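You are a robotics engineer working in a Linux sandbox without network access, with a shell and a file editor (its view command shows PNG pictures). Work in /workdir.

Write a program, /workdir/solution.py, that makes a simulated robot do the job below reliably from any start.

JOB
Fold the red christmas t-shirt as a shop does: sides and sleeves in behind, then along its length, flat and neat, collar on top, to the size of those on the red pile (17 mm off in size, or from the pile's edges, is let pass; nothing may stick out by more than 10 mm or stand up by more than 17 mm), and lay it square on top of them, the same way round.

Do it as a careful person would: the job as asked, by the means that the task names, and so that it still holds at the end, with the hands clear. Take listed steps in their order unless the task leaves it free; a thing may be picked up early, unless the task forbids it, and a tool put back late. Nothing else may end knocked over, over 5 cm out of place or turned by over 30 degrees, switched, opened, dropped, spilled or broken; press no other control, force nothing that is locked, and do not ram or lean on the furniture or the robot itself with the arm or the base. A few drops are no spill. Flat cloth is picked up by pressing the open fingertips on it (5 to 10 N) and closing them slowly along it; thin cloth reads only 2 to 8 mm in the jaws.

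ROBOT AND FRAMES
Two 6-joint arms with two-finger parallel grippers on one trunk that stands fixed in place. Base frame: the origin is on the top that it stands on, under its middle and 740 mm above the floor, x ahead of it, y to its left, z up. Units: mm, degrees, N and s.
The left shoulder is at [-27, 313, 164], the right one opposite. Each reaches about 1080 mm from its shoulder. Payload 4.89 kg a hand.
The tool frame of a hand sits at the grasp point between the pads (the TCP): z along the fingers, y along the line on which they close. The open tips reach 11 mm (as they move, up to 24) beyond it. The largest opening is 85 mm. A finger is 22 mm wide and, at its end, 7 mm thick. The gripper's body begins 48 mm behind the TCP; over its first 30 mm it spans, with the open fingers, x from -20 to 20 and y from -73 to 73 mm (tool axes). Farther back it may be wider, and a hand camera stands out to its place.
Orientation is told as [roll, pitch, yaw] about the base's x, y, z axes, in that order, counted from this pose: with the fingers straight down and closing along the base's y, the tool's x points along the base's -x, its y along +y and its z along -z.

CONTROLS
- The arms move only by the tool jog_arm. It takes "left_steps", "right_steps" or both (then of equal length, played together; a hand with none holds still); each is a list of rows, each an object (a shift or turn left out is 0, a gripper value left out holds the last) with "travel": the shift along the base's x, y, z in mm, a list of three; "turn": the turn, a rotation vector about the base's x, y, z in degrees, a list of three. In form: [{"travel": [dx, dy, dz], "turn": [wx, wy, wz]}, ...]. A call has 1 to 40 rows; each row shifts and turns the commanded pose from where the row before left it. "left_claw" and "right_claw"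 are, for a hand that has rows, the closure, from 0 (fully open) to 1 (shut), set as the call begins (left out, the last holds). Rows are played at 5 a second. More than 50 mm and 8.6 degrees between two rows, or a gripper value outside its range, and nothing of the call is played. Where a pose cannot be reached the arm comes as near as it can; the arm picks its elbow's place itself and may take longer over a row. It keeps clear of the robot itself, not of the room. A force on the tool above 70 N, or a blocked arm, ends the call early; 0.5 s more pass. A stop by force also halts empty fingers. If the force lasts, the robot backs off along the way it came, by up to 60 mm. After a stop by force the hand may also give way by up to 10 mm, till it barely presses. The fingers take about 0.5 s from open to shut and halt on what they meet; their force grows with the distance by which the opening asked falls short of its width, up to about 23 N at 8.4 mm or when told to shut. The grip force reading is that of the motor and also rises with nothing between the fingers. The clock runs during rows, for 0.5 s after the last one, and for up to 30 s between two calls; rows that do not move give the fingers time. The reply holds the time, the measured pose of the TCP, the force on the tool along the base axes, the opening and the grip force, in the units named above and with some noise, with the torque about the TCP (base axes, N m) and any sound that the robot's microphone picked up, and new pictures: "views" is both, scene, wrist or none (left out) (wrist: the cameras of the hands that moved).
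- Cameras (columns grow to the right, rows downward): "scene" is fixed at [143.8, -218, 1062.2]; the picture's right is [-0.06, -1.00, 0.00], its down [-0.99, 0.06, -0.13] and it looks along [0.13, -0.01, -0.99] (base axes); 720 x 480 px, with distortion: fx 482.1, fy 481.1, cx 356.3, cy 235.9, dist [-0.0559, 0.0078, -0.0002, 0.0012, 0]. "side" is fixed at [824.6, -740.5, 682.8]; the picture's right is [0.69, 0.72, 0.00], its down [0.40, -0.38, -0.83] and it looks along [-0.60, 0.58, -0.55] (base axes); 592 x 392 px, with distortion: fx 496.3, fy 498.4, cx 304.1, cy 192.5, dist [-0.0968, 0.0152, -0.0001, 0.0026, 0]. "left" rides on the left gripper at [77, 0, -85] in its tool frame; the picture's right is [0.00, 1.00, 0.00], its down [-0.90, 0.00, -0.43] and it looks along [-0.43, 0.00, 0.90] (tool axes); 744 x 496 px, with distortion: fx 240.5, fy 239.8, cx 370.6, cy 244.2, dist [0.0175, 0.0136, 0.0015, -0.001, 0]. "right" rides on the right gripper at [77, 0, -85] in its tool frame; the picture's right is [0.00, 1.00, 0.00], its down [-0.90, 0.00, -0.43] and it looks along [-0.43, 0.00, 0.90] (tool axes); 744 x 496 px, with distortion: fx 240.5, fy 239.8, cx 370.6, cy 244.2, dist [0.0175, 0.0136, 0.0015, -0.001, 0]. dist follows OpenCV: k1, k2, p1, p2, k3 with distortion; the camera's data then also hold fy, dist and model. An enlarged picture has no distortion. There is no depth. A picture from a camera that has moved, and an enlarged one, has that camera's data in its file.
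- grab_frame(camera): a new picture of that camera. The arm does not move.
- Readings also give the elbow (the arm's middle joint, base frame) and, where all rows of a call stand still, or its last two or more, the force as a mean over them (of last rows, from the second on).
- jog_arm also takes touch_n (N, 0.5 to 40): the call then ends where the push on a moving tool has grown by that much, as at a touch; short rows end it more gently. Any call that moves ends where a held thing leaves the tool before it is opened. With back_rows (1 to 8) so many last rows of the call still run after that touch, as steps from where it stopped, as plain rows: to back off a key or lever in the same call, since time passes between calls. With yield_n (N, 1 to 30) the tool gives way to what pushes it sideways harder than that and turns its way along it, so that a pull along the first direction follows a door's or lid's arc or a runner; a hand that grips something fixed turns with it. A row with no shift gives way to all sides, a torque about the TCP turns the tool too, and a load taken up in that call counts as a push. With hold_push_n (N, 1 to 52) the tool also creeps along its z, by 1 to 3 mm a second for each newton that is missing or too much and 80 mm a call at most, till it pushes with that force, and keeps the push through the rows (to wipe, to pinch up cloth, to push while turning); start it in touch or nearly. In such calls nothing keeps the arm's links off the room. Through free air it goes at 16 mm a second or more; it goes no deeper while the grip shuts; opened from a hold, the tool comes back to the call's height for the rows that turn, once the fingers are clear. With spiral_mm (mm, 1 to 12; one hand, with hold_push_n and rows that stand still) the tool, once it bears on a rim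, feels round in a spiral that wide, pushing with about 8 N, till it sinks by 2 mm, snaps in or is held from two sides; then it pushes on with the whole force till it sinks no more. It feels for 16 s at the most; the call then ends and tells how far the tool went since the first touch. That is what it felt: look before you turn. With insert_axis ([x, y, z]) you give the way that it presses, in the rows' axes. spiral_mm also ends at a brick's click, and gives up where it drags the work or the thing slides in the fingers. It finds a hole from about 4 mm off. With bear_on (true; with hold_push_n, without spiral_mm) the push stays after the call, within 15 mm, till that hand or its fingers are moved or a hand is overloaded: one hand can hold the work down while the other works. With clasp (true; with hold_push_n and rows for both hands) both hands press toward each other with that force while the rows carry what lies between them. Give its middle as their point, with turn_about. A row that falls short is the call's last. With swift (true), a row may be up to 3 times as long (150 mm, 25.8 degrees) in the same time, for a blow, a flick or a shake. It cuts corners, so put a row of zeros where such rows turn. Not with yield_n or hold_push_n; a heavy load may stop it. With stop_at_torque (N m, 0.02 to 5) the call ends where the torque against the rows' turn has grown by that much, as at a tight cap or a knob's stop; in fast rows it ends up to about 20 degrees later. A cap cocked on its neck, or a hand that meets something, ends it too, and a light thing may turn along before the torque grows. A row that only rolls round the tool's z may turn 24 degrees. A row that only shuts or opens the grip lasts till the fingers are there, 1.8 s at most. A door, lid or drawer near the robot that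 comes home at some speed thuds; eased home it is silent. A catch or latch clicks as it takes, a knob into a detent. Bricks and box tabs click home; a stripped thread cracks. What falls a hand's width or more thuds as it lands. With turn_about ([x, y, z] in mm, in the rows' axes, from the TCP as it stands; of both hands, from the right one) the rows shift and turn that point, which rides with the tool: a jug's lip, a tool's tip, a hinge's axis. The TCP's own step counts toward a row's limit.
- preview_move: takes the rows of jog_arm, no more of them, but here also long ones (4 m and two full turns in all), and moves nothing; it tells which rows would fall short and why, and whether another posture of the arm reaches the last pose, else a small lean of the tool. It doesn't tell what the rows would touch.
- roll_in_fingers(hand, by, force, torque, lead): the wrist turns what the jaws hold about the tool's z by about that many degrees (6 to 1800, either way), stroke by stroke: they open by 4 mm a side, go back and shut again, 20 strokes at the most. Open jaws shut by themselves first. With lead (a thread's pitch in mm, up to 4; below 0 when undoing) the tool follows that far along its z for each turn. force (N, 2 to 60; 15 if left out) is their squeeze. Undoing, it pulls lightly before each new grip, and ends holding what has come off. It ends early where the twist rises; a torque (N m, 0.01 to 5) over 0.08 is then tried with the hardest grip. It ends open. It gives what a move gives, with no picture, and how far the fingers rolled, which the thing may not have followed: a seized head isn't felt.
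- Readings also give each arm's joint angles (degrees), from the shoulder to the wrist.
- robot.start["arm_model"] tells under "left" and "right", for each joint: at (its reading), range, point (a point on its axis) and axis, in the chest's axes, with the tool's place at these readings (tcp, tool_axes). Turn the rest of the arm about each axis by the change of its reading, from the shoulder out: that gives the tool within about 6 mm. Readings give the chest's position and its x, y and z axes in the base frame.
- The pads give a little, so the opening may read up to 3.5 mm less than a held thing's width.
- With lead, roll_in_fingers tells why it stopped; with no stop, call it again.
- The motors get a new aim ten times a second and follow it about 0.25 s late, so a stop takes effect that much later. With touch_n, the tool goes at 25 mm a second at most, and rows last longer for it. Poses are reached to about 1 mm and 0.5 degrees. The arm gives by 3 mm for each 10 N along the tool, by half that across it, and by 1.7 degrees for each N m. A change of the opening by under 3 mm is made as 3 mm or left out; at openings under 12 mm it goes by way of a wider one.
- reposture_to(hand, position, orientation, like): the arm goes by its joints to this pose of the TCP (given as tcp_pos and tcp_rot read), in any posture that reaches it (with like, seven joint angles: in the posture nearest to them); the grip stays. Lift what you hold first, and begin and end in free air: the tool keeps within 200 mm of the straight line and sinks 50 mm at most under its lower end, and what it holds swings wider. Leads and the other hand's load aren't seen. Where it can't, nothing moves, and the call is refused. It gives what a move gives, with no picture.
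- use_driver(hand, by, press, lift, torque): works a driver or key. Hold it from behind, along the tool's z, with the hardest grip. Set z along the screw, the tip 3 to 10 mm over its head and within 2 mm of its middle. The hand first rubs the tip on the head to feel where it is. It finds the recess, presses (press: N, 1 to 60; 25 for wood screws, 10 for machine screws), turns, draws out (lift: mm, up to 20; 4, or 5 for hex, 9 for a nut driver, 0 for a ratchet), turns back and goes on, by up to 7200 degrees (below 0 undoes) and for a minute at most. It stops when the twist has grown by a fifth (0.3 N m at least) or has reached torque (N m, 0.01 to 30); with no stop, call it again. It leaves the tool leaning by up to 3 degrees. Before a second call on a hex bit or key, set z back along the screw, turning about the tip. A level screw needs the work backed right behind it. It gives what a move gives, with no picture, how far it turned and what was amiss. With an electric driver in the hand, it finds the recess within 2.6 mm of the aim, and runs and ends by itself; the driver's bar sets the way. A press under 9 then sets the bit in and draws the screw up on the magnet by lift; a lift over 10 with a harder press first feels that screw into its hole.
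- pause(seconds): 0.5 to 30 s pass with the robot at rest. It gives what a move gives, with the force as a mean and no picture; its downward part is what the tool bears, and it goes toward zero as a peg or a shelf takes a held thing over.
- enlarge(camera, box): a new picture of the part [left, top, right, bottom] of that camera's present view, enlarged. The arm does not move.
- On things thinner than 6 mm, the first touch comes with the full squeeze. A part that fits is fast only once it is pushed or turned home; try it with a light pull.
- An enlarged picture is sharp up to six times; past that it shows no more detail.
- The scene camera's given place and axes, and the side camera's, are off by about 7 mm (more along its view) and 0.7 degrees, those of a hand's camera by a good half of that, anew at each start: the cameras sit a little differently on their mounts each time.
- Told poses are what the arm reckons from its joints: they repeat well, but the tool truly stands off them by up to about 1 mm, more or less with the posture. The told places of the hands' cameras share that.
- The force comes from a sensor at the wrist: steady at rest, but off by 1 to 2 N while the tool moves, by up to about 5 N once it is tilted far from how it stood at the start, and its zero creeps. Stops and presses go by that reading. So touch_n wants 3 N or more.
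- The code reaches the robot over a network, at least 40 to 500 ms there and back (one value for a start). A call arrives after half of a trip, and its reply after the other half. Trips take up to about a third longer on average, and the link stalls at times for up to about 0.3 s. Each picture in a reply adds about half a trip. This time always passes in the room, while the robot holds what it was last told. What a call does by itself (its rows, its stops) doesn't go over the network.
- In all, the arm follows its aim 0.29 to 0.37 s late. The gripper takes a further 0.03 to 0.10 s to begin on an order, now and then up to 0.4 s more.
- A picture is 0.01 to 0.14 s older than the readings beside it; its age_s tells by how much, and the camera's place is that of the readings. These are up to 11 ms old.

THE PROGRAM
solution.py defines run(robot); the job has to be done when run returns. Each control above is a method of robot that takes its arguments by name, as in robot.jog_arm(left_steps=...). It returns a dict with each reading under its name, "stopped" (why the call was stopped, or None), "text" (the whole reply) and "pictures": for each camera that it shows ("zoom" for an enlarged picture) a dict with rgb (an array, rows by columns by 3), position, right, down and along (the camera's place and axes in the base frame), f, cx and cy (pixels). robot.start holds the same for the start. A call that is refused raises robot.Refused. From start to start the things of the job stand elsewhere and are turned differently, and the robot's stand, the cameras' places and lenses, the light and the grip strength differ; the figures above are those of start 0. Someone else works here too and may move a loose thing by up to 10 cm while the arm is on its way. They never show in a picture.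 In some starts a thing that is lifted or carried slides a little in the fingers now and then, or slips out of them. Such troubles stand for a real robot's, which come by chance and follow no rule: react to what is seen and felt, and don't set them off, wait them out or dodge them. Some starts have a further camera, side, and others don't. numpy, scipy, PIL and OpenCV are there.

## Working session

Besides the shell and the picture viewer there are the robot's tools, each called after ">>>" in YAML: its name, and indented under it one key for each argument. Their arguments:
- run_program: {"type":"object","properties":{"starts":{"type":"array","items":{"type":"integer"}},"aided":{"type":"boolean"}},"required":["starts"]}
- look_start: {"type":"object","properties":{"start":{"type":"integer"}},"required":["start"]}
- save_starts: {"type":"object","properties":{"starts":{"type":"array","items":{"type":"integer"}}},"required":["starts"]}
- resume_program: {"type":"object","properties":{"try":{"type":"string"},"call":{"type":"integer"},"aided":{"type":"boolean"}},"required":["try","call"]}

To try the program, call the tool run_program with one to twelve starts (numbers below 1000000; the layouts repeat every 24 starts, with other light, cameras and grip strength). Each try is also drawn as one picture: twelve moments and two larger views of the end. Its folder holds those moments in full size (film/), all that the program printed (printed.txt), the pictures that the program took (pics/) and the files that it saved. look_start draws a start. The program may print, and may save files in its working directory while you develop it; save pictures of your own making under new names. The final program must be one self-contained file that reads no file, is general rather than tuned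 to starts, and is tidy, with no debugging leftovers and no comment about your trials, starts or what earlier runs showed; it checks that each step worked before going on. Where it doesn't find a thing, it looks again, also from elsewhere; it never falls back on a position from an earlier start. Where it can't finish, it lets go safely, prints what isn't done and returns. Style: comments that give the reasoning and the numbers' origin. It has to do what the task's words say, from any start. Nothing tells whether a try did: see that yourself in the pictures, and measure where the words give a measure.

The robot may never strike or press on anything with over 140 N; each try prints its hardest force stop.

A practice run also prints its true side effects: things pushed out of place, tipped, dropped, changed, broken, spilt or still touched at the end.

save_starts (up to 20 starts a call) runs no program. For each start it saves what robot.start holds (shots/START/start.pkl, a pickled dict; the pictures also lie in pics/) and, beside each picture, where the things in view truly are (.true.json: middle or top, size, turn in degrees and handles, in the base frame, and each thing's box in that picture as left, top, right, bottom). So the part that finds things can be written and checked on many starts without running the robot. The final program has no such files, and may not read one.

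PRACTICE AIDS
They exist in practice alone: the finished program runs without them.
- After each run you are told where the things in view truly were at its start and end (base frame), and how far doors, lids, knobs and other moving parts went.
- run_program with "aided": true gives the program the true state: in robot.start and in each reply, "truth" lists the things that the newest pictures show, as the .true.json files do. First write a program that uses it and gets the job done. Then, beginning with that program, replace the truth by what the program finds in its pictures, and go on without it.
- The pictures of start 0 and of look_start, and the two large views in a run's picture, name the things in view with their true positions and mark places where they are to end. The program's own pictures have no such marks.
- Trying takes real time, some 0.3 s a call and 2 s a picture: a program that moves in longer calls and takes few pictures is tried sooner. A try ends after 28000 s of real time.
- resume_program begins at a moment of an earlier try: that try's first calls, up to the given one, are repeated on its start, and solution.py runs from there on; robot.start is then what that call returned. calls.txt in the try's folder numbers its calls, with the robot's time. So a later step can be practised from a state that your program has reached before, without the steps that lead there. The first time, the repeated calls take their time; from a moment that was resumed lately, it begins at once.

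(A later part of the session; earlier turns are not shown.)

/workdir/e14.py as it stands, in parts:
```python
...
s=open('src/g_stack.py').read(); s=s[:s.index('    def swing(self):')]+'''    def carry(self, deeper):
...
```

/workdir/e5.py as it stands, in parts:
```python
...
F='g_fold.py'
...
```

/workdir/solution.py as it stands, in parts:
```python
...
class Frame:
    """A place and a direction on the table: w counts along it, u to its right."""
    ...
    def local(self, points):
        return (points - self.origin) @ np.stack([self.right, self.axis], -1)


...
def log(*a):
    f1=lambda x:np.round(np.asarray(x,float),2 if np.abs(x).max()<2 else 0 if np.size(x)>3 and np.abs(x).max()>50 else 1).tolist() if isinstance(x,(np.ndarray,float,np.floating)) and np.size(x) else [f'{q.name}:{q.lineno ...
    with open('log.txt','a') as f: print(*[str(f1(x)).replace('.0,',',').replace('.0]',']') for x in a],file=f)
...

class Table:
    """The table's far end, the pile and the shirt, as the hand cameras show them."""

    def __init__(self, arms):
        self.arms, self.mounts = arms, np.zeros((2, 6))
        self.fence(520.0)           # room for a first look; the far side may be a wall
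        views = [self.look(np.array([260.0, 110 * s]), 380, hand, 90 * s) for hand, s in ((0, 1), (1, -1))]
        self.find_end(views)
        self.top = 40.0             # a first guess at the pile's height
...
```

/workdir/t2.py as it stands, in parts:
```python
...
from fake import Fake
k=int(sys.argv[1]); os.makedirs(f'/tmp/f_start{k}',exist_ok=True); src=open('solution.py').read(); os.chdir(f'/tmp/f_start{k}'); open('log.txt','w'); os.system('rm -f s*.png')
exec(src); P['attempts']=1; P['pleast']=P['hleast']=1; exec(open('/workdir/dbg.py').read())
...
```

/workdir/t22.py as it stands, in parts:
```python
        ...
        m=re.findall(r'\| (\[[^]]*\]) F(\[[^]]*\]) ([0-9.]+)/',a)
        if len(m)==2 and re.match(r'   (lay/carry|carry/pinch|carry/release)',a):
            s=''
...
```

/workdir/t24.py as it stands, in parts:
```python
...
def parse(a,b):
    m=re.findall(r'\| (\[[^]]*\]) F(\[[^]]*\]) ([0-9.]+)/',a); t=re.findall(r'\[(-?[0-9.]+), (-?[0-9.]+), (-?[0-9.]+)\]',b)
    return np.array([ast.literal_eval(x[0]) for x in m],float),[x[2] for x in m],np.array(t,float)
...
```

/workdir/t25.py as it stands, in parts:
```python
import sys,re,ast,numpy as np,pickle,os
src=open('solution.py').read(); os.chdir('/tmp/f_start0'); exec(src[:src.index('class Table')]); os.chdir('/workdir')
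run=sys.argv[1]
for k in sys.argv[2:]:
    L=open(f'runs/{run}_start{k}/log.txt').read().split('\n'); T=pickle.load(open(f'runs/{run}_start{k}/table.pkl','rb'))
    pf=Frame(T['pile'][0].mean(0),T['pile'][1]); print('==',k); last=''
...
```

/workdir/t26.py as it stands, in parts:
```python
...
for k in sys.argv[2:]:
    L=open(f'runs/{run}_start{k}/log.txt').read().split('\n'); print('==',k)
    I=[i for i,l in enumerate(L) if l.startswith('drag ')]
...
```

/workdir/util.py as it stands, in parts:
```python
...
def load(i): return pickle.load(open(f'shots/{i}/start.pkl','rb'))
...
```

View /workdir/v/m.png

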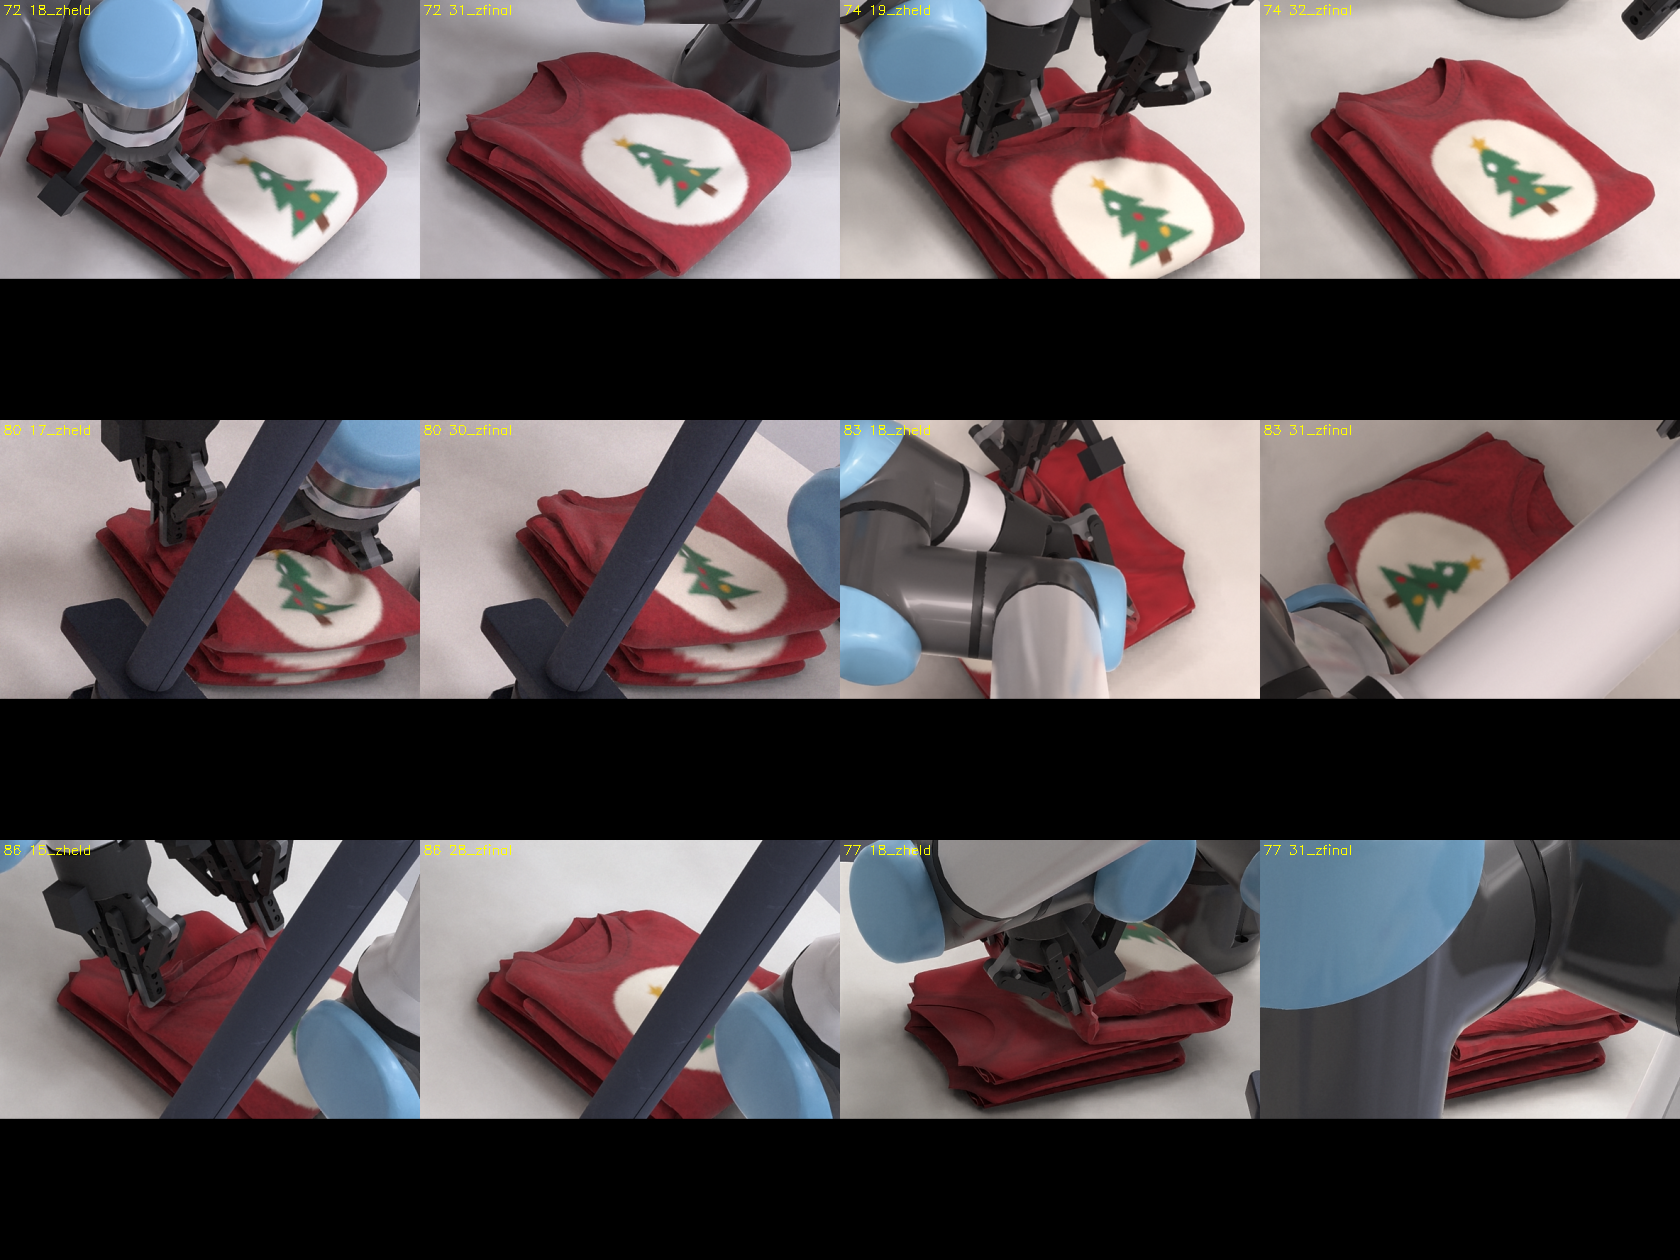

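```bash
cd /workdir && for r in 028 029; do for d in runs/${r}_start*; do k=${d##*start}; l=$(grep -E "^snap [0-9]+ (strip|packet|final)" $d/log.txt | awk '{printf "%s%d ", substr($3,1,1), ($3=="final"?$5-42:$5)}'); [ -n "$l" ] && echo "$k L$((k%24)): $l"; done; done; cat > t27.py <<'E'
import sys,re,ast,numpy as np,pickle,os
src=open('solution.py').read(); os.chdir('/tmp/f_start0'); exec(src[:src.index('class Table')]); os.chdir('/workdir')
run=sys.argv[1]
for k in sys.argv[2:]:
    L=open(f'runs/{run}_start{k}/log.txt').read().split('\n'); T=pickle.load(open(f'runs/{run}_start{k}/table.pkl','rb'))
    pf=Frame(T['pile'][0].mean(0),T['pile'][1]); j=[i for i,l in enumerate(L) if l.startswith('inspect')][0]; i=max(i for i,l in enumerate(L[:j]) if l.startswith('aside'))
    a=[l for l in L[i:j] if l.startswith('   lay/carry')][-1]; s=''
    for p,f,g in re.findall(r'\| (\[[^]]*\]) F(\[[^]]*\]) ([0-9.]+)/',a):
        p=np.array(ast.literal_eval(p),float); s+=f"{np.r_[pf.local(p[:2]),p[2]].round().astype(int).tolist()} l{pf.local(pf.origin+p[4:6]).round().astype(int).tolist()} F{ast.literal_eval(f)[2]} | "
    print(k,round(T['top']),s.replace(', ',','),[l for l in L[:j] if l.startswith('carry')][-1].split(']] ')[2].replace(', ',','),L[j].split('[[')[1].split(']')[0],L[j].split(',')[1])
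E
python3 t27.py 029 72 73 74 77 80 83 86 91
```

```text
48 L0: s34 p40 p37 p36 f49 f92 f77 
49 L1: s36 p37 f37 f46 f40 
51 L3: s33 p39 f39 f64 f48 
53 L5: s31 p35 f42 f57 f54 
57 L9: s36 p39 f42 f40 f39 
58 L10: s39 p40 p38 f42 f34 f35 
62 L14: s34 p43 p43 p44 f45 
68 L20: s40 p45 p42 f53 f52 f43 
72 L0: s27 p38 p38 f51 f37 f35 f35 f36 f36 
73 L1: s36 p36 f32 f31 f32 f33 f34 f34 
74 L2: s32 p39 f32 f30 f34 f33 f33 f35 
77 L5: s32 p42 f47 f41 f41 f43 f43 f45 
80 L8: s39 p42 p41 f51 f42 f41 f40 f39 f39 
82 L10: s38 p41 
83 L11: s40 p38 f50 f45 f48 f47 f47 f47 
86 L14: s25 p38 f43 f47 f47 f48 f49 f39 
91 L19: s32 s31 p50 f37 f30 f34 f33 f35 f36 
72 30 [72,8,67] l[-36,-16] F2 | [-74,15,66] l[-32,-13] F-1 |  [[-27,-27],[-16,-9 -6.1, -102.4  29.5
73 33 [74,13,67] l[-18,-24] F2 | [-69,11,62] l[0,-1] F1 |  [[-8,-20],[-2,1 5.9, -101.6  33.2
74 37 [72,7,67] l[-3,-8] F2 | [-66,18,66] l[0,0] F0 |  [[-1,-5],[0,0 10.1, -106.3  31.1
77 39 [-62,4,72] l[-10,26] F3 | [69,18,73] l[-14,22] F1 |  [[-14,50],[-15,41 13.3, -109.3  31
80 40 [-71,10,71] l[-10,2] F0 | [75,10,77] l[-29,-34] F0 |  [[-3,2],[-10,-31 -1.3, -78.6  13.4
83 36 [-74,6,68] l[-9,16] F1 | [75,16,75] l[-36,-34] F5 |  [[-6,15],[-23,-42 -0.3, -91.9  14.3
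86 37 [-73,12,70] l[-11,24] F1 | [75,8,71] l[-10,37] F-3 |  [[-15,47],[-19,62 -5.1, -105.4  26.6
91 35 [74,11,64] l[-1,-4] F2 | [-64,15,64] l[0,0] F1 |  [[0,-3],[0,0 -23.1, -100.6  34.1
```

```bash
cd /workdir && for k in 72 73 74 77 80 83 86 91; do echo -n "$k: "; awk '/^drag /{printf " | %s ", ($3+0<-50?"BACK":"front"); on=1; n=0} /^    T/{t=$NF-42} /^   (drag\/press|square_up\/drag)/{if(on){tag=($1 ~ /square/)?"d":"p"}} /^    T/{if(on&&tag!=""){printf "%s%d ", (tag=="d"?"d":""), t; tag=""}} /^inspect/{on=0}' runs/029_start$k/log.txt; echo; done | cut -c1-260
```

```text
72:  | front 50 45 46 44 42 d40 d38  | BACK 37 38 38 38 38 d35 d35  | front 35 35 35 35 35 d36 d35  | front 35 35 35 36 36 d37 d36  | front 36 36 36 37 37 d38 d36 
73:  | front 32 32 32 32 31 31 d43 d31  | front 31 31 31 31 31 32 d43 d32  | front 32 32 32 33 33 34 d43 d33  | front 33 33 33 34 34 35 d41 d34  | front 34 34 34 35 35 35 d41 d34 
74:  | front 32 32 32 32 32 32 32 d43 d30  | front 30 30 30 30 30 30 31 d41 d34  | BACK 34 33 33 33 34 34 33 d41 d33  | BACK 33 33 34 34 35 35 d40 d33  | front 33 33 33 33 33 33 34 34 d43 d35 
77:  | front 47 44 44 43 43 42 42 42 d41 d41  | front 41 41 41 41 41 41 41 d45 d41  | front 41 41 41 41 41 41 41 41 d49 d43  | front 43 43 43 43 43 43 42 43 d47 d58  | front 43 43 43 43 43 43 43 43 d49 d45 
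80:  | front 51 47 47 45 44 44 44 44 d43 d42  | front 42 42 42 42 42 42 42 d41 d41  | front 41 41 41 41 41 41 41 41 d40 d40  | front 40 40 40 40 40 40 40 40 d40 d39  | front 39 39 39 40 40 40 40 40 d40 d39 
83:  | front 50 45 45 45 45 45 d47 d45  | front 45 45 45 45 45 46 46 d51 d48  | front 48 48 48 48 48 48 48 d50 d47  | front 47 47 47 47 48 48 48 d49 d47  | front 47 47 47 47 47 47 48 d48 d47 
86:  | front 43 43 43 43 43 42 42 d57 d46  | front 47 47 47 47 47 47 47 d53 d47  | front 47 47 47 47 47 47 47 d58 d48  | front 48 48 48 48 48 48 48 48 d58 d49  | BACK 49 48 48 48 48 48 d38 d38 
91:  | front 37 33 33 32 32 d30 d30  | front 30 30 30 30 30 d40 d34  | BACK 34 35 35 34 34 34 d36 d33  | front 33 33 33 33 33 33 33 d39 d35  | BACK 35 35 34 33 33 33 d37 d36 
```

```bash
cd /workdir && wc -l src/*.py && cat build.sh && cat src/a_head.py src/b_arm.py src/c_move.py
```

```text
    50 src/a_head.py
   205 src/b_arm.py
   293 src/c_move.py
   320 src/d_see.py
    56 src/dev.py
   170 src/e_table.py
   302 src/f_spread.py
   287 src/g_fold.py
   181 src/g_stack.py
    36 src/h_job.py
     3 src/par.py
     7 src/z_dev.py
  1910 total
cd /workdir/src; for f in a_head.py b_arm.py c_move.py d_see.py dev.py par.py e_table.py f_spread.py g_fold.py g_stack.py h_job.py z_dev.py; do cat $f; echo; echo; done > ../solution.py
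import contextlib
import itertools
from collections import namedtuple

import cv2
import numpy as np
from scipy import ndimage, optimize, spatial, stats
from scipy.spatial.transform import Rotation

HANDS = ("left", "right")
UP = np.array([0.0, 0.0, 1.0])


class Trouble(Exception):
    """A step did not work; the caller looks again and decides anew."""


class Missed(Trouble):
    """The fingers caught no cloth and have left it as it lay."""


class Unseen(Trouble):
    """The shirt is nowhere on the table."""


def unit(v):
    v = np.asarray(v, float)
    return v / (np.linalg.norm(v, axis=-1, keepdims=True) + 1e-9)


def heading(degrees):
    return np.stack([np.cos(np.radians(degrees)), np.sin(np.radians(degrees))], -1)


def angle(v):
    return np.degrees(np.arctan2(v[..., 1], v[..., 0]))


def wrap(degrees):
    return (degrees + 180) % 360 - 180


def across(v):
    """v turned a quarter turn anticlockwise."""
    return np.stack([-v[..., 1], v[..., 0]], -1)


def length(v):
    return np.linalg.norm(v, axis=-1)


# ---------------------------------------------------------------------------
# The arms' shape. A hand's pose is six numbers: the place of the shut
# fingertips, the yaw, and the lean (degrees towards x and y) of the wrist.
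# ---------------------------------------------------------------------------

TIP = 24.0                      # shut fingertips beyond the TCP (data sheet)
BASES = np.array([[60.0, 420.0, 0.0], [60.0, -420.0, 0.0]])
# Link lengths as robot.start["arm_model"] gives them.
SHOULDER_Z, UPPER_ARM, FOREARM, WRIST_OFFSET, WRIST_LINK, TOOL_LINK = 164, 425, 392.2, 133.3, 100, 242


def tool_axes(pose):
    yaw, lean = np.radians(pose[..., 3]), np.radians(pose[..., 4:6])
    tilt = length(lean)[..., None] + 1e-9
    k = np.concatenate([across(lean), 0 * tilt], -1) / tilt

    def tilted(x, y):
        v = np.stack([x, y, 0 * x], -1)
        along = (k * v).sum(-1, keepdims=True)
        return v * np.cos(tilt) + np.cross(k, v) * np.sin(tilt) + k * along * (1 - np.cos(tilt))

    x, y = tilted(-np.cos(yaw), -np.sin(yaw)), tilted(-np.sin(yaw), np.cos(yaw))
    return x, y, np.cross(x, y)


def tcp_frame(pose):
    """The TCP's place, and its turn counted from the fingers-down pose."""
    x, y, z = tool_axes(pose)
    return pose[..., :3] - TIP * z, Rotation.from_matrix(np.stack([-x, y, -z], -1))


# Each link is a row of balls: (name, radius, count). The radii are those at
# which preview_move begins to report that the arm would meet the robot.
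LINKS = [("shoulder", 90, 2), ("upper", 70, 8), ("elbow", 55, 3), ("forearm", 48, 9),
         ("wrist1", 44, 4), ("wrist2", 44, 3), ("wrist3", 44, 3), ("body", 38, 2),
         ("knuckles", 15, 5), ("finger", 11, 3), ("finger", 11, 3), ("camera", 15, 2),
         ("load", 0, 3)]
BALL_LINK = np.array([name for name, _, n in LINKS for _ in range(n)])
BALL_RADIUS = np.array([float(r) for _, r, n in LINKS for _ in range(n)])
# The robot's fixed parts: both bases, and the foot, bracket and pole between them.
STAND = [((60, 420, 20), (60, 420, 175), 100, 3), ((60, -420, 20), (60, -420, 175), 100, 3),
         ((0, 0, 10), (0, 0, 50), 55, 2), ((-80, 0, 78), (25, 0, 78), 28, 4),
         ((-8, 0, 80), (-200, 0, 790), 38, 18)]
STAND_BALLS = np.concatenate([np.linspace(a, b, n) for a, b, _, n in STAND])
STAND_RADIUS = np.array([float(r) for _, _, r, n in STAND for _ in range(n)])


def arm_shape(hand, pose, gap):
    """The arm's balls, and how far (about mm) its joints are from their ends."""
    x, y, z = tool_axes(pose)
    side = (-1, 1)[hand]
    tcp = pose[..., :3] - TIP * z
    wrist3 = tcp - TOOL_LINK * z
    out = (wrist3 - BASES[hand])[..., :2]
    swing = angle(out) - side * np.degrees(np.arcsin(np.minimum(WRIST_OFFSET / length(out), 1)))
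    ahead = np.concatenate([heading(swing), 0 * swing[..., None]], -1)
    inward = side * np.cross(UP, ahead)
    link = unit(side * np.cross(z, inward))
    wrist2 = wrist3 - WRIST_LINK * link
    shoulder = BASES[hand] + SHOULDER_Z * UP + 0 * tcp
    far, high = ((wrist2 - shoulder) * ahead).sum(-1), (wrist2 - shoulder)[..., 2]
    reach = np.hypot(far, high)
    rise = np.arctan2(high, far) + np.arccos(np.clip(
        (UPPER_ARM ** 2 + reach ** 2 - FOREARM ** 2) / (2 * UPPER_ARM * reach), -1, 1))
    elbow = shoulder + UPPER_ARM * (np.cos(rise)[..., None] * ahead + np.sin(rise)[..., None] * UP)
    wrist1 = wrist2 - WRIST_OFFSET * inward
    roll = np.degrees(np.arctan2(-(y * link).sum(-1), -(x * link).sum(-1)))
    roll = pose[..., 3] - swing + wrap(roll - pose[..., 3] + swing)
    knuckle, finger, end = (42 + 18 * gap / 85) * y, (gap / 2 + 6) * y, (12 - 12 * gap / 85) * z
    ends = [(shoulder + 70 * inward, shoulder + 142 * inward),
            (shoulder + 138 * inward, elbow + 138 * inward),
            (elbow + 150 * inward, elbow + 7 * inward), (elbow + 7 * inward, wrist1 + 7 * inward),
            (wrist1 - 10 * inward, wrist2), (wrist2 - 20 * link, wrist3 - 30 * link),
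            (wrist3 - 15 * z, tcp - 165 * z), (tcp - 130 * z, tcp - 95 * z),
            (tcp - 63 * z - knuckle, tcp - 63 * z + knuckle),
            (tcp - 35 * z + finger, tcp + end + finger), (tcp - 35 * z - finger, tcp + end - finger),
            (tcp + 80 * x - 92 * z, tcp + 50 * x - 110 * z), (pose[..., :3] - 40 * UP, pose[..., :3] - 140 * UP)]
    balls = np.concatenate([np.linspace(a, b, n, axis=-2) for (a, b), (_, _, n) in zip(ends, LINKS)], -2)
    # A nearly straight elbow is slow, and the last joint ends at 175 degrees.
    slack = np.stack([810 - reach, reach - 130, 2 * (172 - np.abs(roll)), 2 * (165 - np.abs(swing))], -1)
    return balls, slack


def least_distances(loaded):
    """For each ball of the arms, how near each ball of the robot may come.
    The load is the folded shirt that hangs under a hand."""
    n = len(BALL_RADIUS)
    least = np.tile(BALL_RADIUS, 2)[:, None] + np.r_[BALL_RADIUS, BALL_RADIUS, STAND_RADIUS]
    root, load = np.isin(BALL_LINK, ("shoulder", "upper")), BALL_LINK == "load"
    arm = root | np.isin(BALL_LINK, ("elbow", "forearm"))
    hand = ~arm & ~load & (BALL_LINK != "wrist1")
    tested = np.zeros(least.shape, bool)
    tested[:n, n:2 * n] = np.outer(~load, ~load) | loaded * (np.outer(load, root) | np.outer(root, load))
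    for k in (0, n):
        tested[k:k + n, k:k + n] = np.outer(hand | loaded * load, root)
        tested[k:k + n, 2 * n:] = (~root & ~load)[:, None]
    # Two arms that move together lag unequally; the long links sweep widest.
    least[:n, n:2 * n] += 10 + 25 * np.logical_or.outer(*[arm & ~root] * 2)
    least[np.tile(load, 2)] -= 12   # cloth needs none of the margin that the robot keeps
    return np.where(tested, least, -1e3)


LEAST = least_distances(False), least_distances(True)
MAY_TOUCH = np.tile(np.isin(BALL_LINK, ("finger", "load")), 2)


def crowding(poses, gaps, walls, loaded, margin):
    """For pairs of poses [n, 2, 6]: a penalty for links that come nearer than
    the margin to anything, its slope by each pose, and each pair's least room."""
    nudged = poses[None] + 0.1 * np.r_[np.zeros((1, 6)), np.eye(6)][:, None, None]
    shapes = [arm_shape(h, nudged[:, :, h], gaps[h]) for h in (0, 1)]
    balls = np.concatenate([s[0][0] for s in shapes], 1)
    count, n = balls.shape[:2]
    others = np.concatenate([balls, np.broadcast_to(STAND_BALLS, (count,) + STAND_BALLS.shape)], 1)
    square = ((balls ** 2).sum(-1)[:, :, None] + (others ** 2).sum(-1)[:, None]
              - 2 * balls @ others.transpose(0, 2, 1))
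    s, i, j = np.nonzero(square < np.maximum(LEAST[loaded] + margin, 0) ** 2 - 1e-3)
    apart = balls[s, i] - others[s, j]
    depth = LEAST[loaded][i, j] + margin - length(apart)
    push = np.zeros(others.shape)
    np.add.at(push, (s, i), -2 * depth[:, None] * unit(apart))
    np.add.at(push, (s, j), 2 * depth[:, None] * unit(apart))
    push, penalty, worst = push[:, :n], (depth ** 2).sum(), np.zeros(count)
    np.maximum.at(worst, s, depth)
    radius = np.tile(BALL_RADIUS, 2)
    for normal, offset in walls + [(-UP, 0.0)]:
        depth = np.maximum(balls @ normal + radius + margin - offset, 0)
        if normal[2]:
            depth[:, MAY_TOUCH] = 0
        push += 2 * depth[..., None] * normal
        penalty, worst = penalty + (depth ** 2).sum(), np.maximum(worst, depth.max(1))
    slope = np.zeros(poses.shape)
    for h, (moved, slack) in enumerate(shapes):
        depth = np.maximum(margin - slack[0], 0)
        penalty, worst = penalty + (depth ** 2).sum(), np.maximum(worst, depth.max(1))
        slope[:, h] = 10 * (np.einsum("ksbx,sbx->sk", moved[1:] - moved[0], push[:, h * n // 2:(h + 1) * n // 2])
                            - np.einsum("ksb,sb->sk", slack[1:] - slack[0], 2 * depth))
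    return penalty, slope, margin - worst


# How far a waypoint may give to make room, at the same cost each: mm in x, y,
# z, then degrees of yaw, of lean across and of lean along the closing line.
PINCHING = (0, 0, 0, 5, 12, 3)
TIPPING = (0, 0, 0, 10, 12, 3)
SLIDING = (0, 0, 0, 40, 15, 8)
HOLDING = (0, 0, 0, 5, 15, 15)
ALOFT = (0, 0, 0, 12, 30, 30)
VIEWING = (25, 25, 15, 15, 5, 5)
PASSING = (100, 100, 30, 60, 30, 30)
IDLE = (150, 150, 80, 90, 30, 30)


def at(place, z, yaw, lean=(0, 0), give=HOLDING):
    """A waypoint: a pose, followed by how far it may give."""
    return np.r_[place[0], place[1], z, yaw, lean, give].astype(float)


def make_room(way, gaps, walls, loaded=False, margin=14.0, behind=False):
    """Bend waypoints [n, 2, 12] as little as needed for the whole way to be
    free. Gives the poses, the cost of the bending and the least room."""
    wish, count = way[..., :6], len(way)
    basis = np.einsum("nhk,kl->nhkl", way[..., 6:], np.eye(6))
    basis[..., 4, 4:] = way[..., 10:11] * heading(wish[..., 3])
    basis[..., 5, 4:] = way[..., 11:12] * heading(wish[..., 3] + 90)
    step = np.diff(wish, axis=0)
    travel = length(step[..., :3]) + 2 * length(step[..., 3:])
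    along = np.concatenate([[0]] + [k + np.arange(1, m + 1) / m for k, m in
                                    enumerate(np.ceil(travel.max(1) / 70 + 0.1))])
    blend = np.maximum(1 - np.abs(along[:, None] - np.arange(count)), 0)
    # A change of 10 degrees in 100 mm costs as much as one unit of give.
    stiff = np.r_[0, 0, 0, 0.3, 1, 1] / (travel[..., None] + 10)

    def bent(x):
        return np.einsum("nhk,nhkl->nhl", x.reshape(count, 2, 6), basis)

    def cost(x):
        bend = bent(x)
        penalty, slope, _ = crowding(np.einsum("sn,nhk->shk", blend, wish + bend), gaps, walls, loaded, margin)
        slope = np.einsum("sn,shk->nhk", blend, slope) / 4
        change = np.diff(bend, axis=0)
        slope[1:] += 2 * stiff * change
        slope[:-1] -= 2 * stiff * change
        return (x @ x + penalty / 4 + (stiff * change ** 2).sum(),
                2 * x + np.einsum("nhl,nhkl->nhk", slope, basis).ravel())

    # Close to its own base an arm has to lean outwards, so the search starts there;
    # with a load, also towards the other arm, which swings the shoulder out of its way.
    # Or the arm reaches round behind its base, and leaves the front to the other.
    out = wish[..., :2] - BASES[:, :2]
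    lean = unit(out + (100, 0) - loaded * BASES[:, :2]) * np.maximum(300 + 50 * loaded - length(out), 0)[..., None] / 5
    if behind:
        close = np.clip((230 - length(out)) / 100, 0, 1)[..., None]
        lean += close * (np.sign(BASES[:, :2]) * (-22, -12) - lean) + close[:, ::-1] * (45, 0)
    first = np.zeros(wish.shape)
    first[..., 4:] = np.einsum("nhkl,nhl->nhk", basis[..., 4:, 4:], lean) / np.maximum(way[..., 10:], 15) ** 2
    first = first.ravel() if loaded else min(first.ravel(), 0 * first.ravel(), key=lambda x: cost(x)[0])
    best = optimize.minimize(cost, first, jac=True, method="L-BFGS-B",
                             options={"maxiter": 90, "ftol": 1e-4})
    poses = wish + bent(best.x)
    room = crowding(np.einsum("sn,nhk->shk", blend, poses), gaps, walls, loaded, margin)[2]
    if not way[0, :, 6:].any():     # from a tight place, any way that is no tighter will do
        room = room - min(room[0] - 1, 0)
    return poses, best.fun, room.min()

# ---------------------------------------------------------------------------
# Moving the arms
# ---------------------------------------------------------------------------

OPEN = 85.0                     # the largest opening
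CLEAR = 90.0                    # fingertips this high pass over any heap of one shirt
Choice = namedtuple("Choice", "cost way hands gap")


def parked(hand, yaw=0.0):
    """Out of the way: ahead of the arm's own base and above all cloth, and so
    far out that its shoulder is swung away from the table's middle."""
    return at((340, 1.35 * BASES[hand, 1]), 260, yaw, give=IDLE)


def lowest(pose, gap):
    """The z of a pose at which its fingers touch the table. A leaning fingertip
    (22 mm wide) touches with its corner, and open fingers are shorter than
    shut ones by about gap^2 / 900."""
    sideways, lengthways = np.abs(heading(pose[3] + np.array([0, 90])) @ np.radians(pose[4:6]))
    return 11 * sideways + (gap / 2 + 5) * lengthways - gap ** 2 / 900


class Arms:
    """Both arms, with the poses and openings that were last asked of them."""

    def __init__(self, robot):
        self.robot, self.reply = robot, robot.start
        self.poses, self.gaps, self.holding, self.walls = np.zeros((2, 6)), [OPEN, OPEN], [], []
        self.read_back()

    def reading(self, hand, name):
        return np.asarray(self.reply[HANDS[hand] + "_" + name], float)

    def read_back(self):
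        """Take the measured poses for the commanded ones."""
        for hand in (0, 1):
            turn = Rotation.from_euler("xyz", self.reading(hand, "tcp_rot"), degrees=True)
            back = turn.apply(UP)
            lean = unit(back[:2]) * np.degrees(np.arccos(min(back[2], 1)))
            yaw = (Rotation.from_rotvec([*across(lean), 0], degrees=True).inv() * turn).as_rotvec(degrees=True)[2]
            yaw = self.poses[hand, 3] + wrap(yaw - self.poses[hand, 3])
            self.poses[hand] = np.r_[self.reading(hand, "tcp_pos") - TIP * back, yaw, lean]

    def here(self, hand, shift=(0, 0, 0), give=HOLDING):
        return np.r_[self.poses[hand] + np.r_[shift, 0, 0, 0], give]

    @staticmethod
    def rows(poses, step, turn_step):
        """Both hands' rows from the first pair of poses through the others."""
        rows, frames = [[], []], [tcp_frame(p) for p in poses[0]]
        for start, end in zip(poses, poses[1:]):
            change = end - start
            turn = np.abs(change[:, 3]) + length(change[:, 4:])
            count = int(np.ceil(max((length(change[:, :3]) + 0.45 * turn).max() / step, turn.max() / turn_step) - 0.001))
            for k in range(1, count + 1):
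                for hand in (0, 1):
                    place, rot = tcp_frame(start[hand] + change[hand] * k / count)
                    rows[hand].append({"travel": (place - frames[hand][0]).tolist(),
                                       "turn": (rot * frames[hand][1].inv()).as_rotvec(degrees=True).tolist()})
                    frames[hand] = place, rot
        return rows

    def in_reach(self, poses):
        """Whether the robot's own check passes the way from here too."""
        for coarse in (1, 1.5, 2, 3, 5):
            left, right = self.rows([self.poses, *poses], 45 * coarse, 10 * coarse)
            if len(left) <= 40:
                break
        text = self.robot.preview_move(left_steps=left, right_steps=right)["text"] if left else ""
        if "fall short" in text: log("    preview", len(left), text[:350])  # DEV
        return "fall short" not in text

    def plan(self, tracks):
        """A free way from here through {hand: waypoints}, and its cost. A hand
        without a track steps aside if it is empty and in the way."""
        count = len(next(iter(tracks.values())))
        way = []
        for hand in (0, 1):
            aside = HOLDING if hand in self.holding or self.poses[hand, 2] < CLEAR - 5 else (150, 150, 0, 90, 30, 30)
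            way.append([self.here(hand, give=np.zeros(6))]
                       + list(tracks.get(hand, [self.here(hand, give=aside)] * count)))
        # The balls are only a likeness: where the robot objects, more room is left.
        for margin in (14, 26, 40):
            poses, cost, room = make_room(np.stack(way, 1), self.gaps, self.walls, False, margin)
            if room < 0:
                break
            if self.in_reach(poses[1:]):
                return poses[1:], cost
        raise Trouble("there is no free way")

    def play(self, poses, step=45, gaps=(), rest=0, mend=True, **options):
        """Go through pairs of poses, by at most `step` mm a row, with new
        openings {hand: gap}; then stand still for `rest` rows."""
        for hand in gaps:
            self.gaps[hand] = gaps[hand]
        rows = [some + [{}] * max(rest, not some) for some in self.rows([self.poses, *poses], step, 8)]
        self.poses, short = poses[-1].copy(), False
        for k in range(0, len(rows[0]), 40):
            for hand, name in enumerate(HANDS):
                options.update({name + "_steps": rows[hand][k:k + 40], name + "_claw": 1 - self.gaps[hand] / OPEN})
            self.reply = self.robot.jog_arm(**options)
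            trace_reply(self)  # DEV
            short |= "out of reach" in self.reply["text"]
            if self.reply["stopped"]:
                self.read_back()
                if "touch_n" in options:
                    return
                raise Trouble("a move ended early: %s" % self.reply["stopped"])
        if short:
            # Falling short on the way does no harm if the hands get there in the end.
            self.read_back()
            off = np.abs(self.poses - poses[-1]).max()
            log("short", self.poses - poses[-1])  # DEV
            if off > (25 if mend else 5):
                raise Trouble("a place is out of reach")
            if off > 2 and mend:
                self.play(poses[-1:], mend=False)

    def move(self, tracks, **options):
        self.play(self.plan(tracks)[0], **options)

    def shift(self, shifts, **options):
        """Short straight moves: {hand: [dx, dy, dz]}."""
        self.move({hand: [self.here(hand, shift)] for hand, shift in shifts.items()}, **options)

    def way_to(self, goals):
        """Poses by which empty hands go up, over and through {hand: waypoints};
        where that way is barred, they go higher or by their parking places."""
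        rise = {h: self.here(h, (0, 0, max(0, CLEAR - self.poses[h, 2])), ALOFT) for h in goals}
        tries = []
        for detour in (0, 1, 2):
            tracks = {}
            for h, goal in goals.items():
                via = [np.r_[rise[h][:6] + (goal[0] - rise[h])[:6] * t, PASSING] for t in (1 / 3, 2 / 3)]
                for point in via:
                    point[2], point[8] = max(point[2], CLEAR + 20) + 120 * (detour == 1), 0
                    if detour == 2:
                        point[:3] = parked(h)[:3]
                tracks[h] = [rise[h], *via, *goal]
            try:
                tries.append(self.plan(tracks))
            except Trouble:
                continue
            if tries[-1][1] < 20:
                break
        if not tries:
            raise Trouble("there is no free way")
        return min(tries, key=lambda found: found[1])[0]

    def choices(self, way, gap, orders=None, loaded=False, margin=14.0, behind=False):
        """Share out the tracks of a way [n, 1 or 2, 12] among the hands. The
        jaws close alike at yaws half a turn apart, so those are tried too.
        Gives each Choice that can be bent to be free, the least strained first."""
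        way, choices = np.array(way), []
        for order in orders or ([(0, 1), (1, 0)] if way.shape[1] == 2 else [(0,), (1,)]):
            if len(order) == 2 and (way[:, order[1], 1] - way[:, order[0], 1]).max() > 150:
                continue            # the arms would cross
            turned = []
            for k, hand in enumerate(order):
                options = [way[:, k] + np.eye(12)[3] * 180 * n for n in range(-3, 4)]
                turned.append([t for t in options if arm_shape(hand, t[:, :6], gap)[1][:, 2].min() > -70])
            for tracks in itertools.product(*turned):
                pairs = np.array([[self.here(h) if h in self.holding else parked(h) for h in (0, 1)]] * len(way))
                pairs[:, order] = np.stack(tracks, 1)
                pairs[..., :6], cost, room = make_room(pairs, [gap, gap], self.walls, loaded, margin, behind)
                if room >= 5:
                    cost += sum(abs(pairs[0, h, 3] - self.poses[h, 3]) for h in order) / 200
                    choices.append(Choice(cost, pairs, list(order), gap))
        return sorted(choices, key=lambda choice: choice.cost)

    def choose(self, way, gap, orders=None):
        for choice in self.choices(way, gap, orders):
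            log("choice", choice.cost, choice.hands)  # DEV
            return choice
        raise Trouble("the hands can't reach there")

    def approach(self, choice):
        """Poses by which the hands come to the choice's first waypoints."""
        first, hands = choice.way[0], choice.hands
        goals = {h: [np.r_[first[h, :2], max(CLEAR, first[h, 2] + 60), first[h, 3:6], ALOFT], first[h]] for h in hands}
        for other in {0, 1} - set(hands) - set(self.holding):
            goals[other] = [first[other]] * 2
        for hand in hands:
            self.gaps[hand] = choice.gap
        return self.way_to(goals)

    def press(self, choice, thickness=0.0, force=7.5):
        """Press the fingertips on the cloth at the choice's first waypoints."""
        hands, gap = choice.hands, choice.gap
        *over, last = self.approach(choice)

        def down_to(z):
            target = last.copy()
            for h in hands:
                target[h, 2] += z + thickness + lowest(last[h], gap)
            return target

        def pushes():
            return np.array([self.reading(h, "wrist_force")[2] for h in hands]) - zero

        # The sensor's zero shifts with the lean, which matters to a light press.
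        way, zero = [*over, down_to(30), down_to(8), down_to(0)], 0
        if force < 5:
            self.play(way[:-2], rest=1)
            way, zero = way[-2:], pushes()
        self.play(way)
        # The arm gives 0.3 mm a newton. Loose cloth gives more and a leaning
        # finger may jam, so each step tells how long the next has to be.
        stiffness = np.full(len(hands), 3.3)
        for _ in range(12):
            before = pushes()
            deepest = self.poses[hands, 2] < down_to(-thickness - 4)[hands, 2]
            good = ((before > 0.67 * force) | deepest) & (before < 1.5 * force)
            if good.all():
                return
            step = np.where(good, 0, np.clip((force - before) / stiffness, -3, np.where(before > 2.5, 1.6, 3)))
            target = self.poses.copy()
            target[hands, 2] -= step
            with contextlib.suppress(Trouble):      # a stop by force backs off by itself
                self.play([target])
            stiffness = np.clip(np.abs(pushes() - before) / (np.abs(step) + 0.01), 0.8, 20)

    def sweep(self, hands, gap, inward):
        """Shut the pressed jaws in short steps, while the hands follow so that
        one finger stands still and the other sweeps the cloth `inward` against it."""
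        start = self.poses.copy()
        for opening in np.r_[np.arange(gap - 11, 14, -11), 0]:
            target = start.copy()
            target[hands, :3] += np.r_[inward * (gap - max(opening, 10)) / 2, (gap ** 2 - opening ** 2) / 900]
            self.play([target], gaps={h: opening for h in hands}, rest=3 * (opening == 0))
        self.holding += hands

    def pinch(self, choice, outward, thickness=0.0, force=7.5):
        """Press and close; `outward` points from each hold to the cloth's edge."""
        hands, gap = choice.hands, choice.gap
        self.press(choice, thickness, force)
        target = self.poses.copy()
        target[hands, 2] += [lowest(target[h], 0) - lowest(target[h], gap) for h in hands]
        self.play([target], gaps={h: 0 for h in hands}, rest=3)
        self.holding += hands
        if not self.holds():
            self.release(30 * outward, gap, hands, 20)
            raise Missed("the fingers did not catch the cloth")

    def holds(self, least=0.8):
        # Empty jaws read 0; this cloth reads 1.5 mm or more.
        return all(self.reading(h, "finger_gap") > least for h in self.holding)

    def check_hold(self, least=0.8):
        if not self.holds(least):
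            raise Trouble("the cloth has slipped from a hand")

    def follow(self, way, **options):
        """Carry the cloth through pairs of waypoints."""
        self.move(dict(enumerate(zip(*way))), **options)
        self.check_hold()

    def stretch(self, most):
        """Draw the hands apart till the cloth is taut. Gives their distance."""
        apart = self.poses[0, :2] - self.poses[1, :2]
        shift = np.r_[unit(apart) * (most - length(apart)) / 2, 0]
        self.shift({0: shift, 1: -shift}, step=8, touch_n=3)
        self.read_back()
        self.check_hold()
        log("span", length(self.poses[0, :2] - self.poses[1, :2]))  # DEV
        return length(self.poses[0, :2] - self.poses[1, :2])

    def release(self, wipe=(0, 0), gap=30.0, hands=None, rise=0.0):
        """Open a little, and rise clear. The edge that was held stands between
        the jaws; a low stroke of each hand by `wipe` lays it down first."""
        hands = list(self.holding if hands is None else hands)
        self.holding = [h for h in self.holding if h not in hands]
        if hands:
            self.play([self.poses], gaps={h: gap for h in hands})
            self.move({h: [self.here(h, (*stroke, rise)), self.here(h, (*stroke, 50), ALOFT)]
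                       for h, stroke in zip(hands, np.broadcast_to(wipe, (len(hands), 2)))}, step=14)

    def set_down(self, place):
        """After trouble: lower whatever is still held at a place, let go and rise."""
        self.read_back()
        holding = [h for h in self.holding if self.reading(h, "finger_gap") > 0.5]
        if holding and self.poses[holding, 2].max() > CLEAR:
            shift = place - self.poses[holding, :2].mean(0)
            for tracks in ({h: [self.here(h, (0, 0, max(0, 450 - self.poses[h, 2])), ALOFT),
                                self.here(h, (*shift, max(0, 450 - self.poses[h, 2])), ALOFT),
                                self.here(h, (*shift, CLEAR - self.poses[h, 2]), ALOFT)] for h in holding},
                           {h: [self.here(h, (0, 0, CLEAR - self.poses[h, 2]), PASSING)] for h in holding}):
                with contextlib.suppress(Trouble):
                    self.move(tracks)
                    break
        with contextlib.suppress(Trouble):
            self.release(hands=[h for h in (0, 1) if h in self.holding or self.poses[h, 2] < CLEAR - 5])
```

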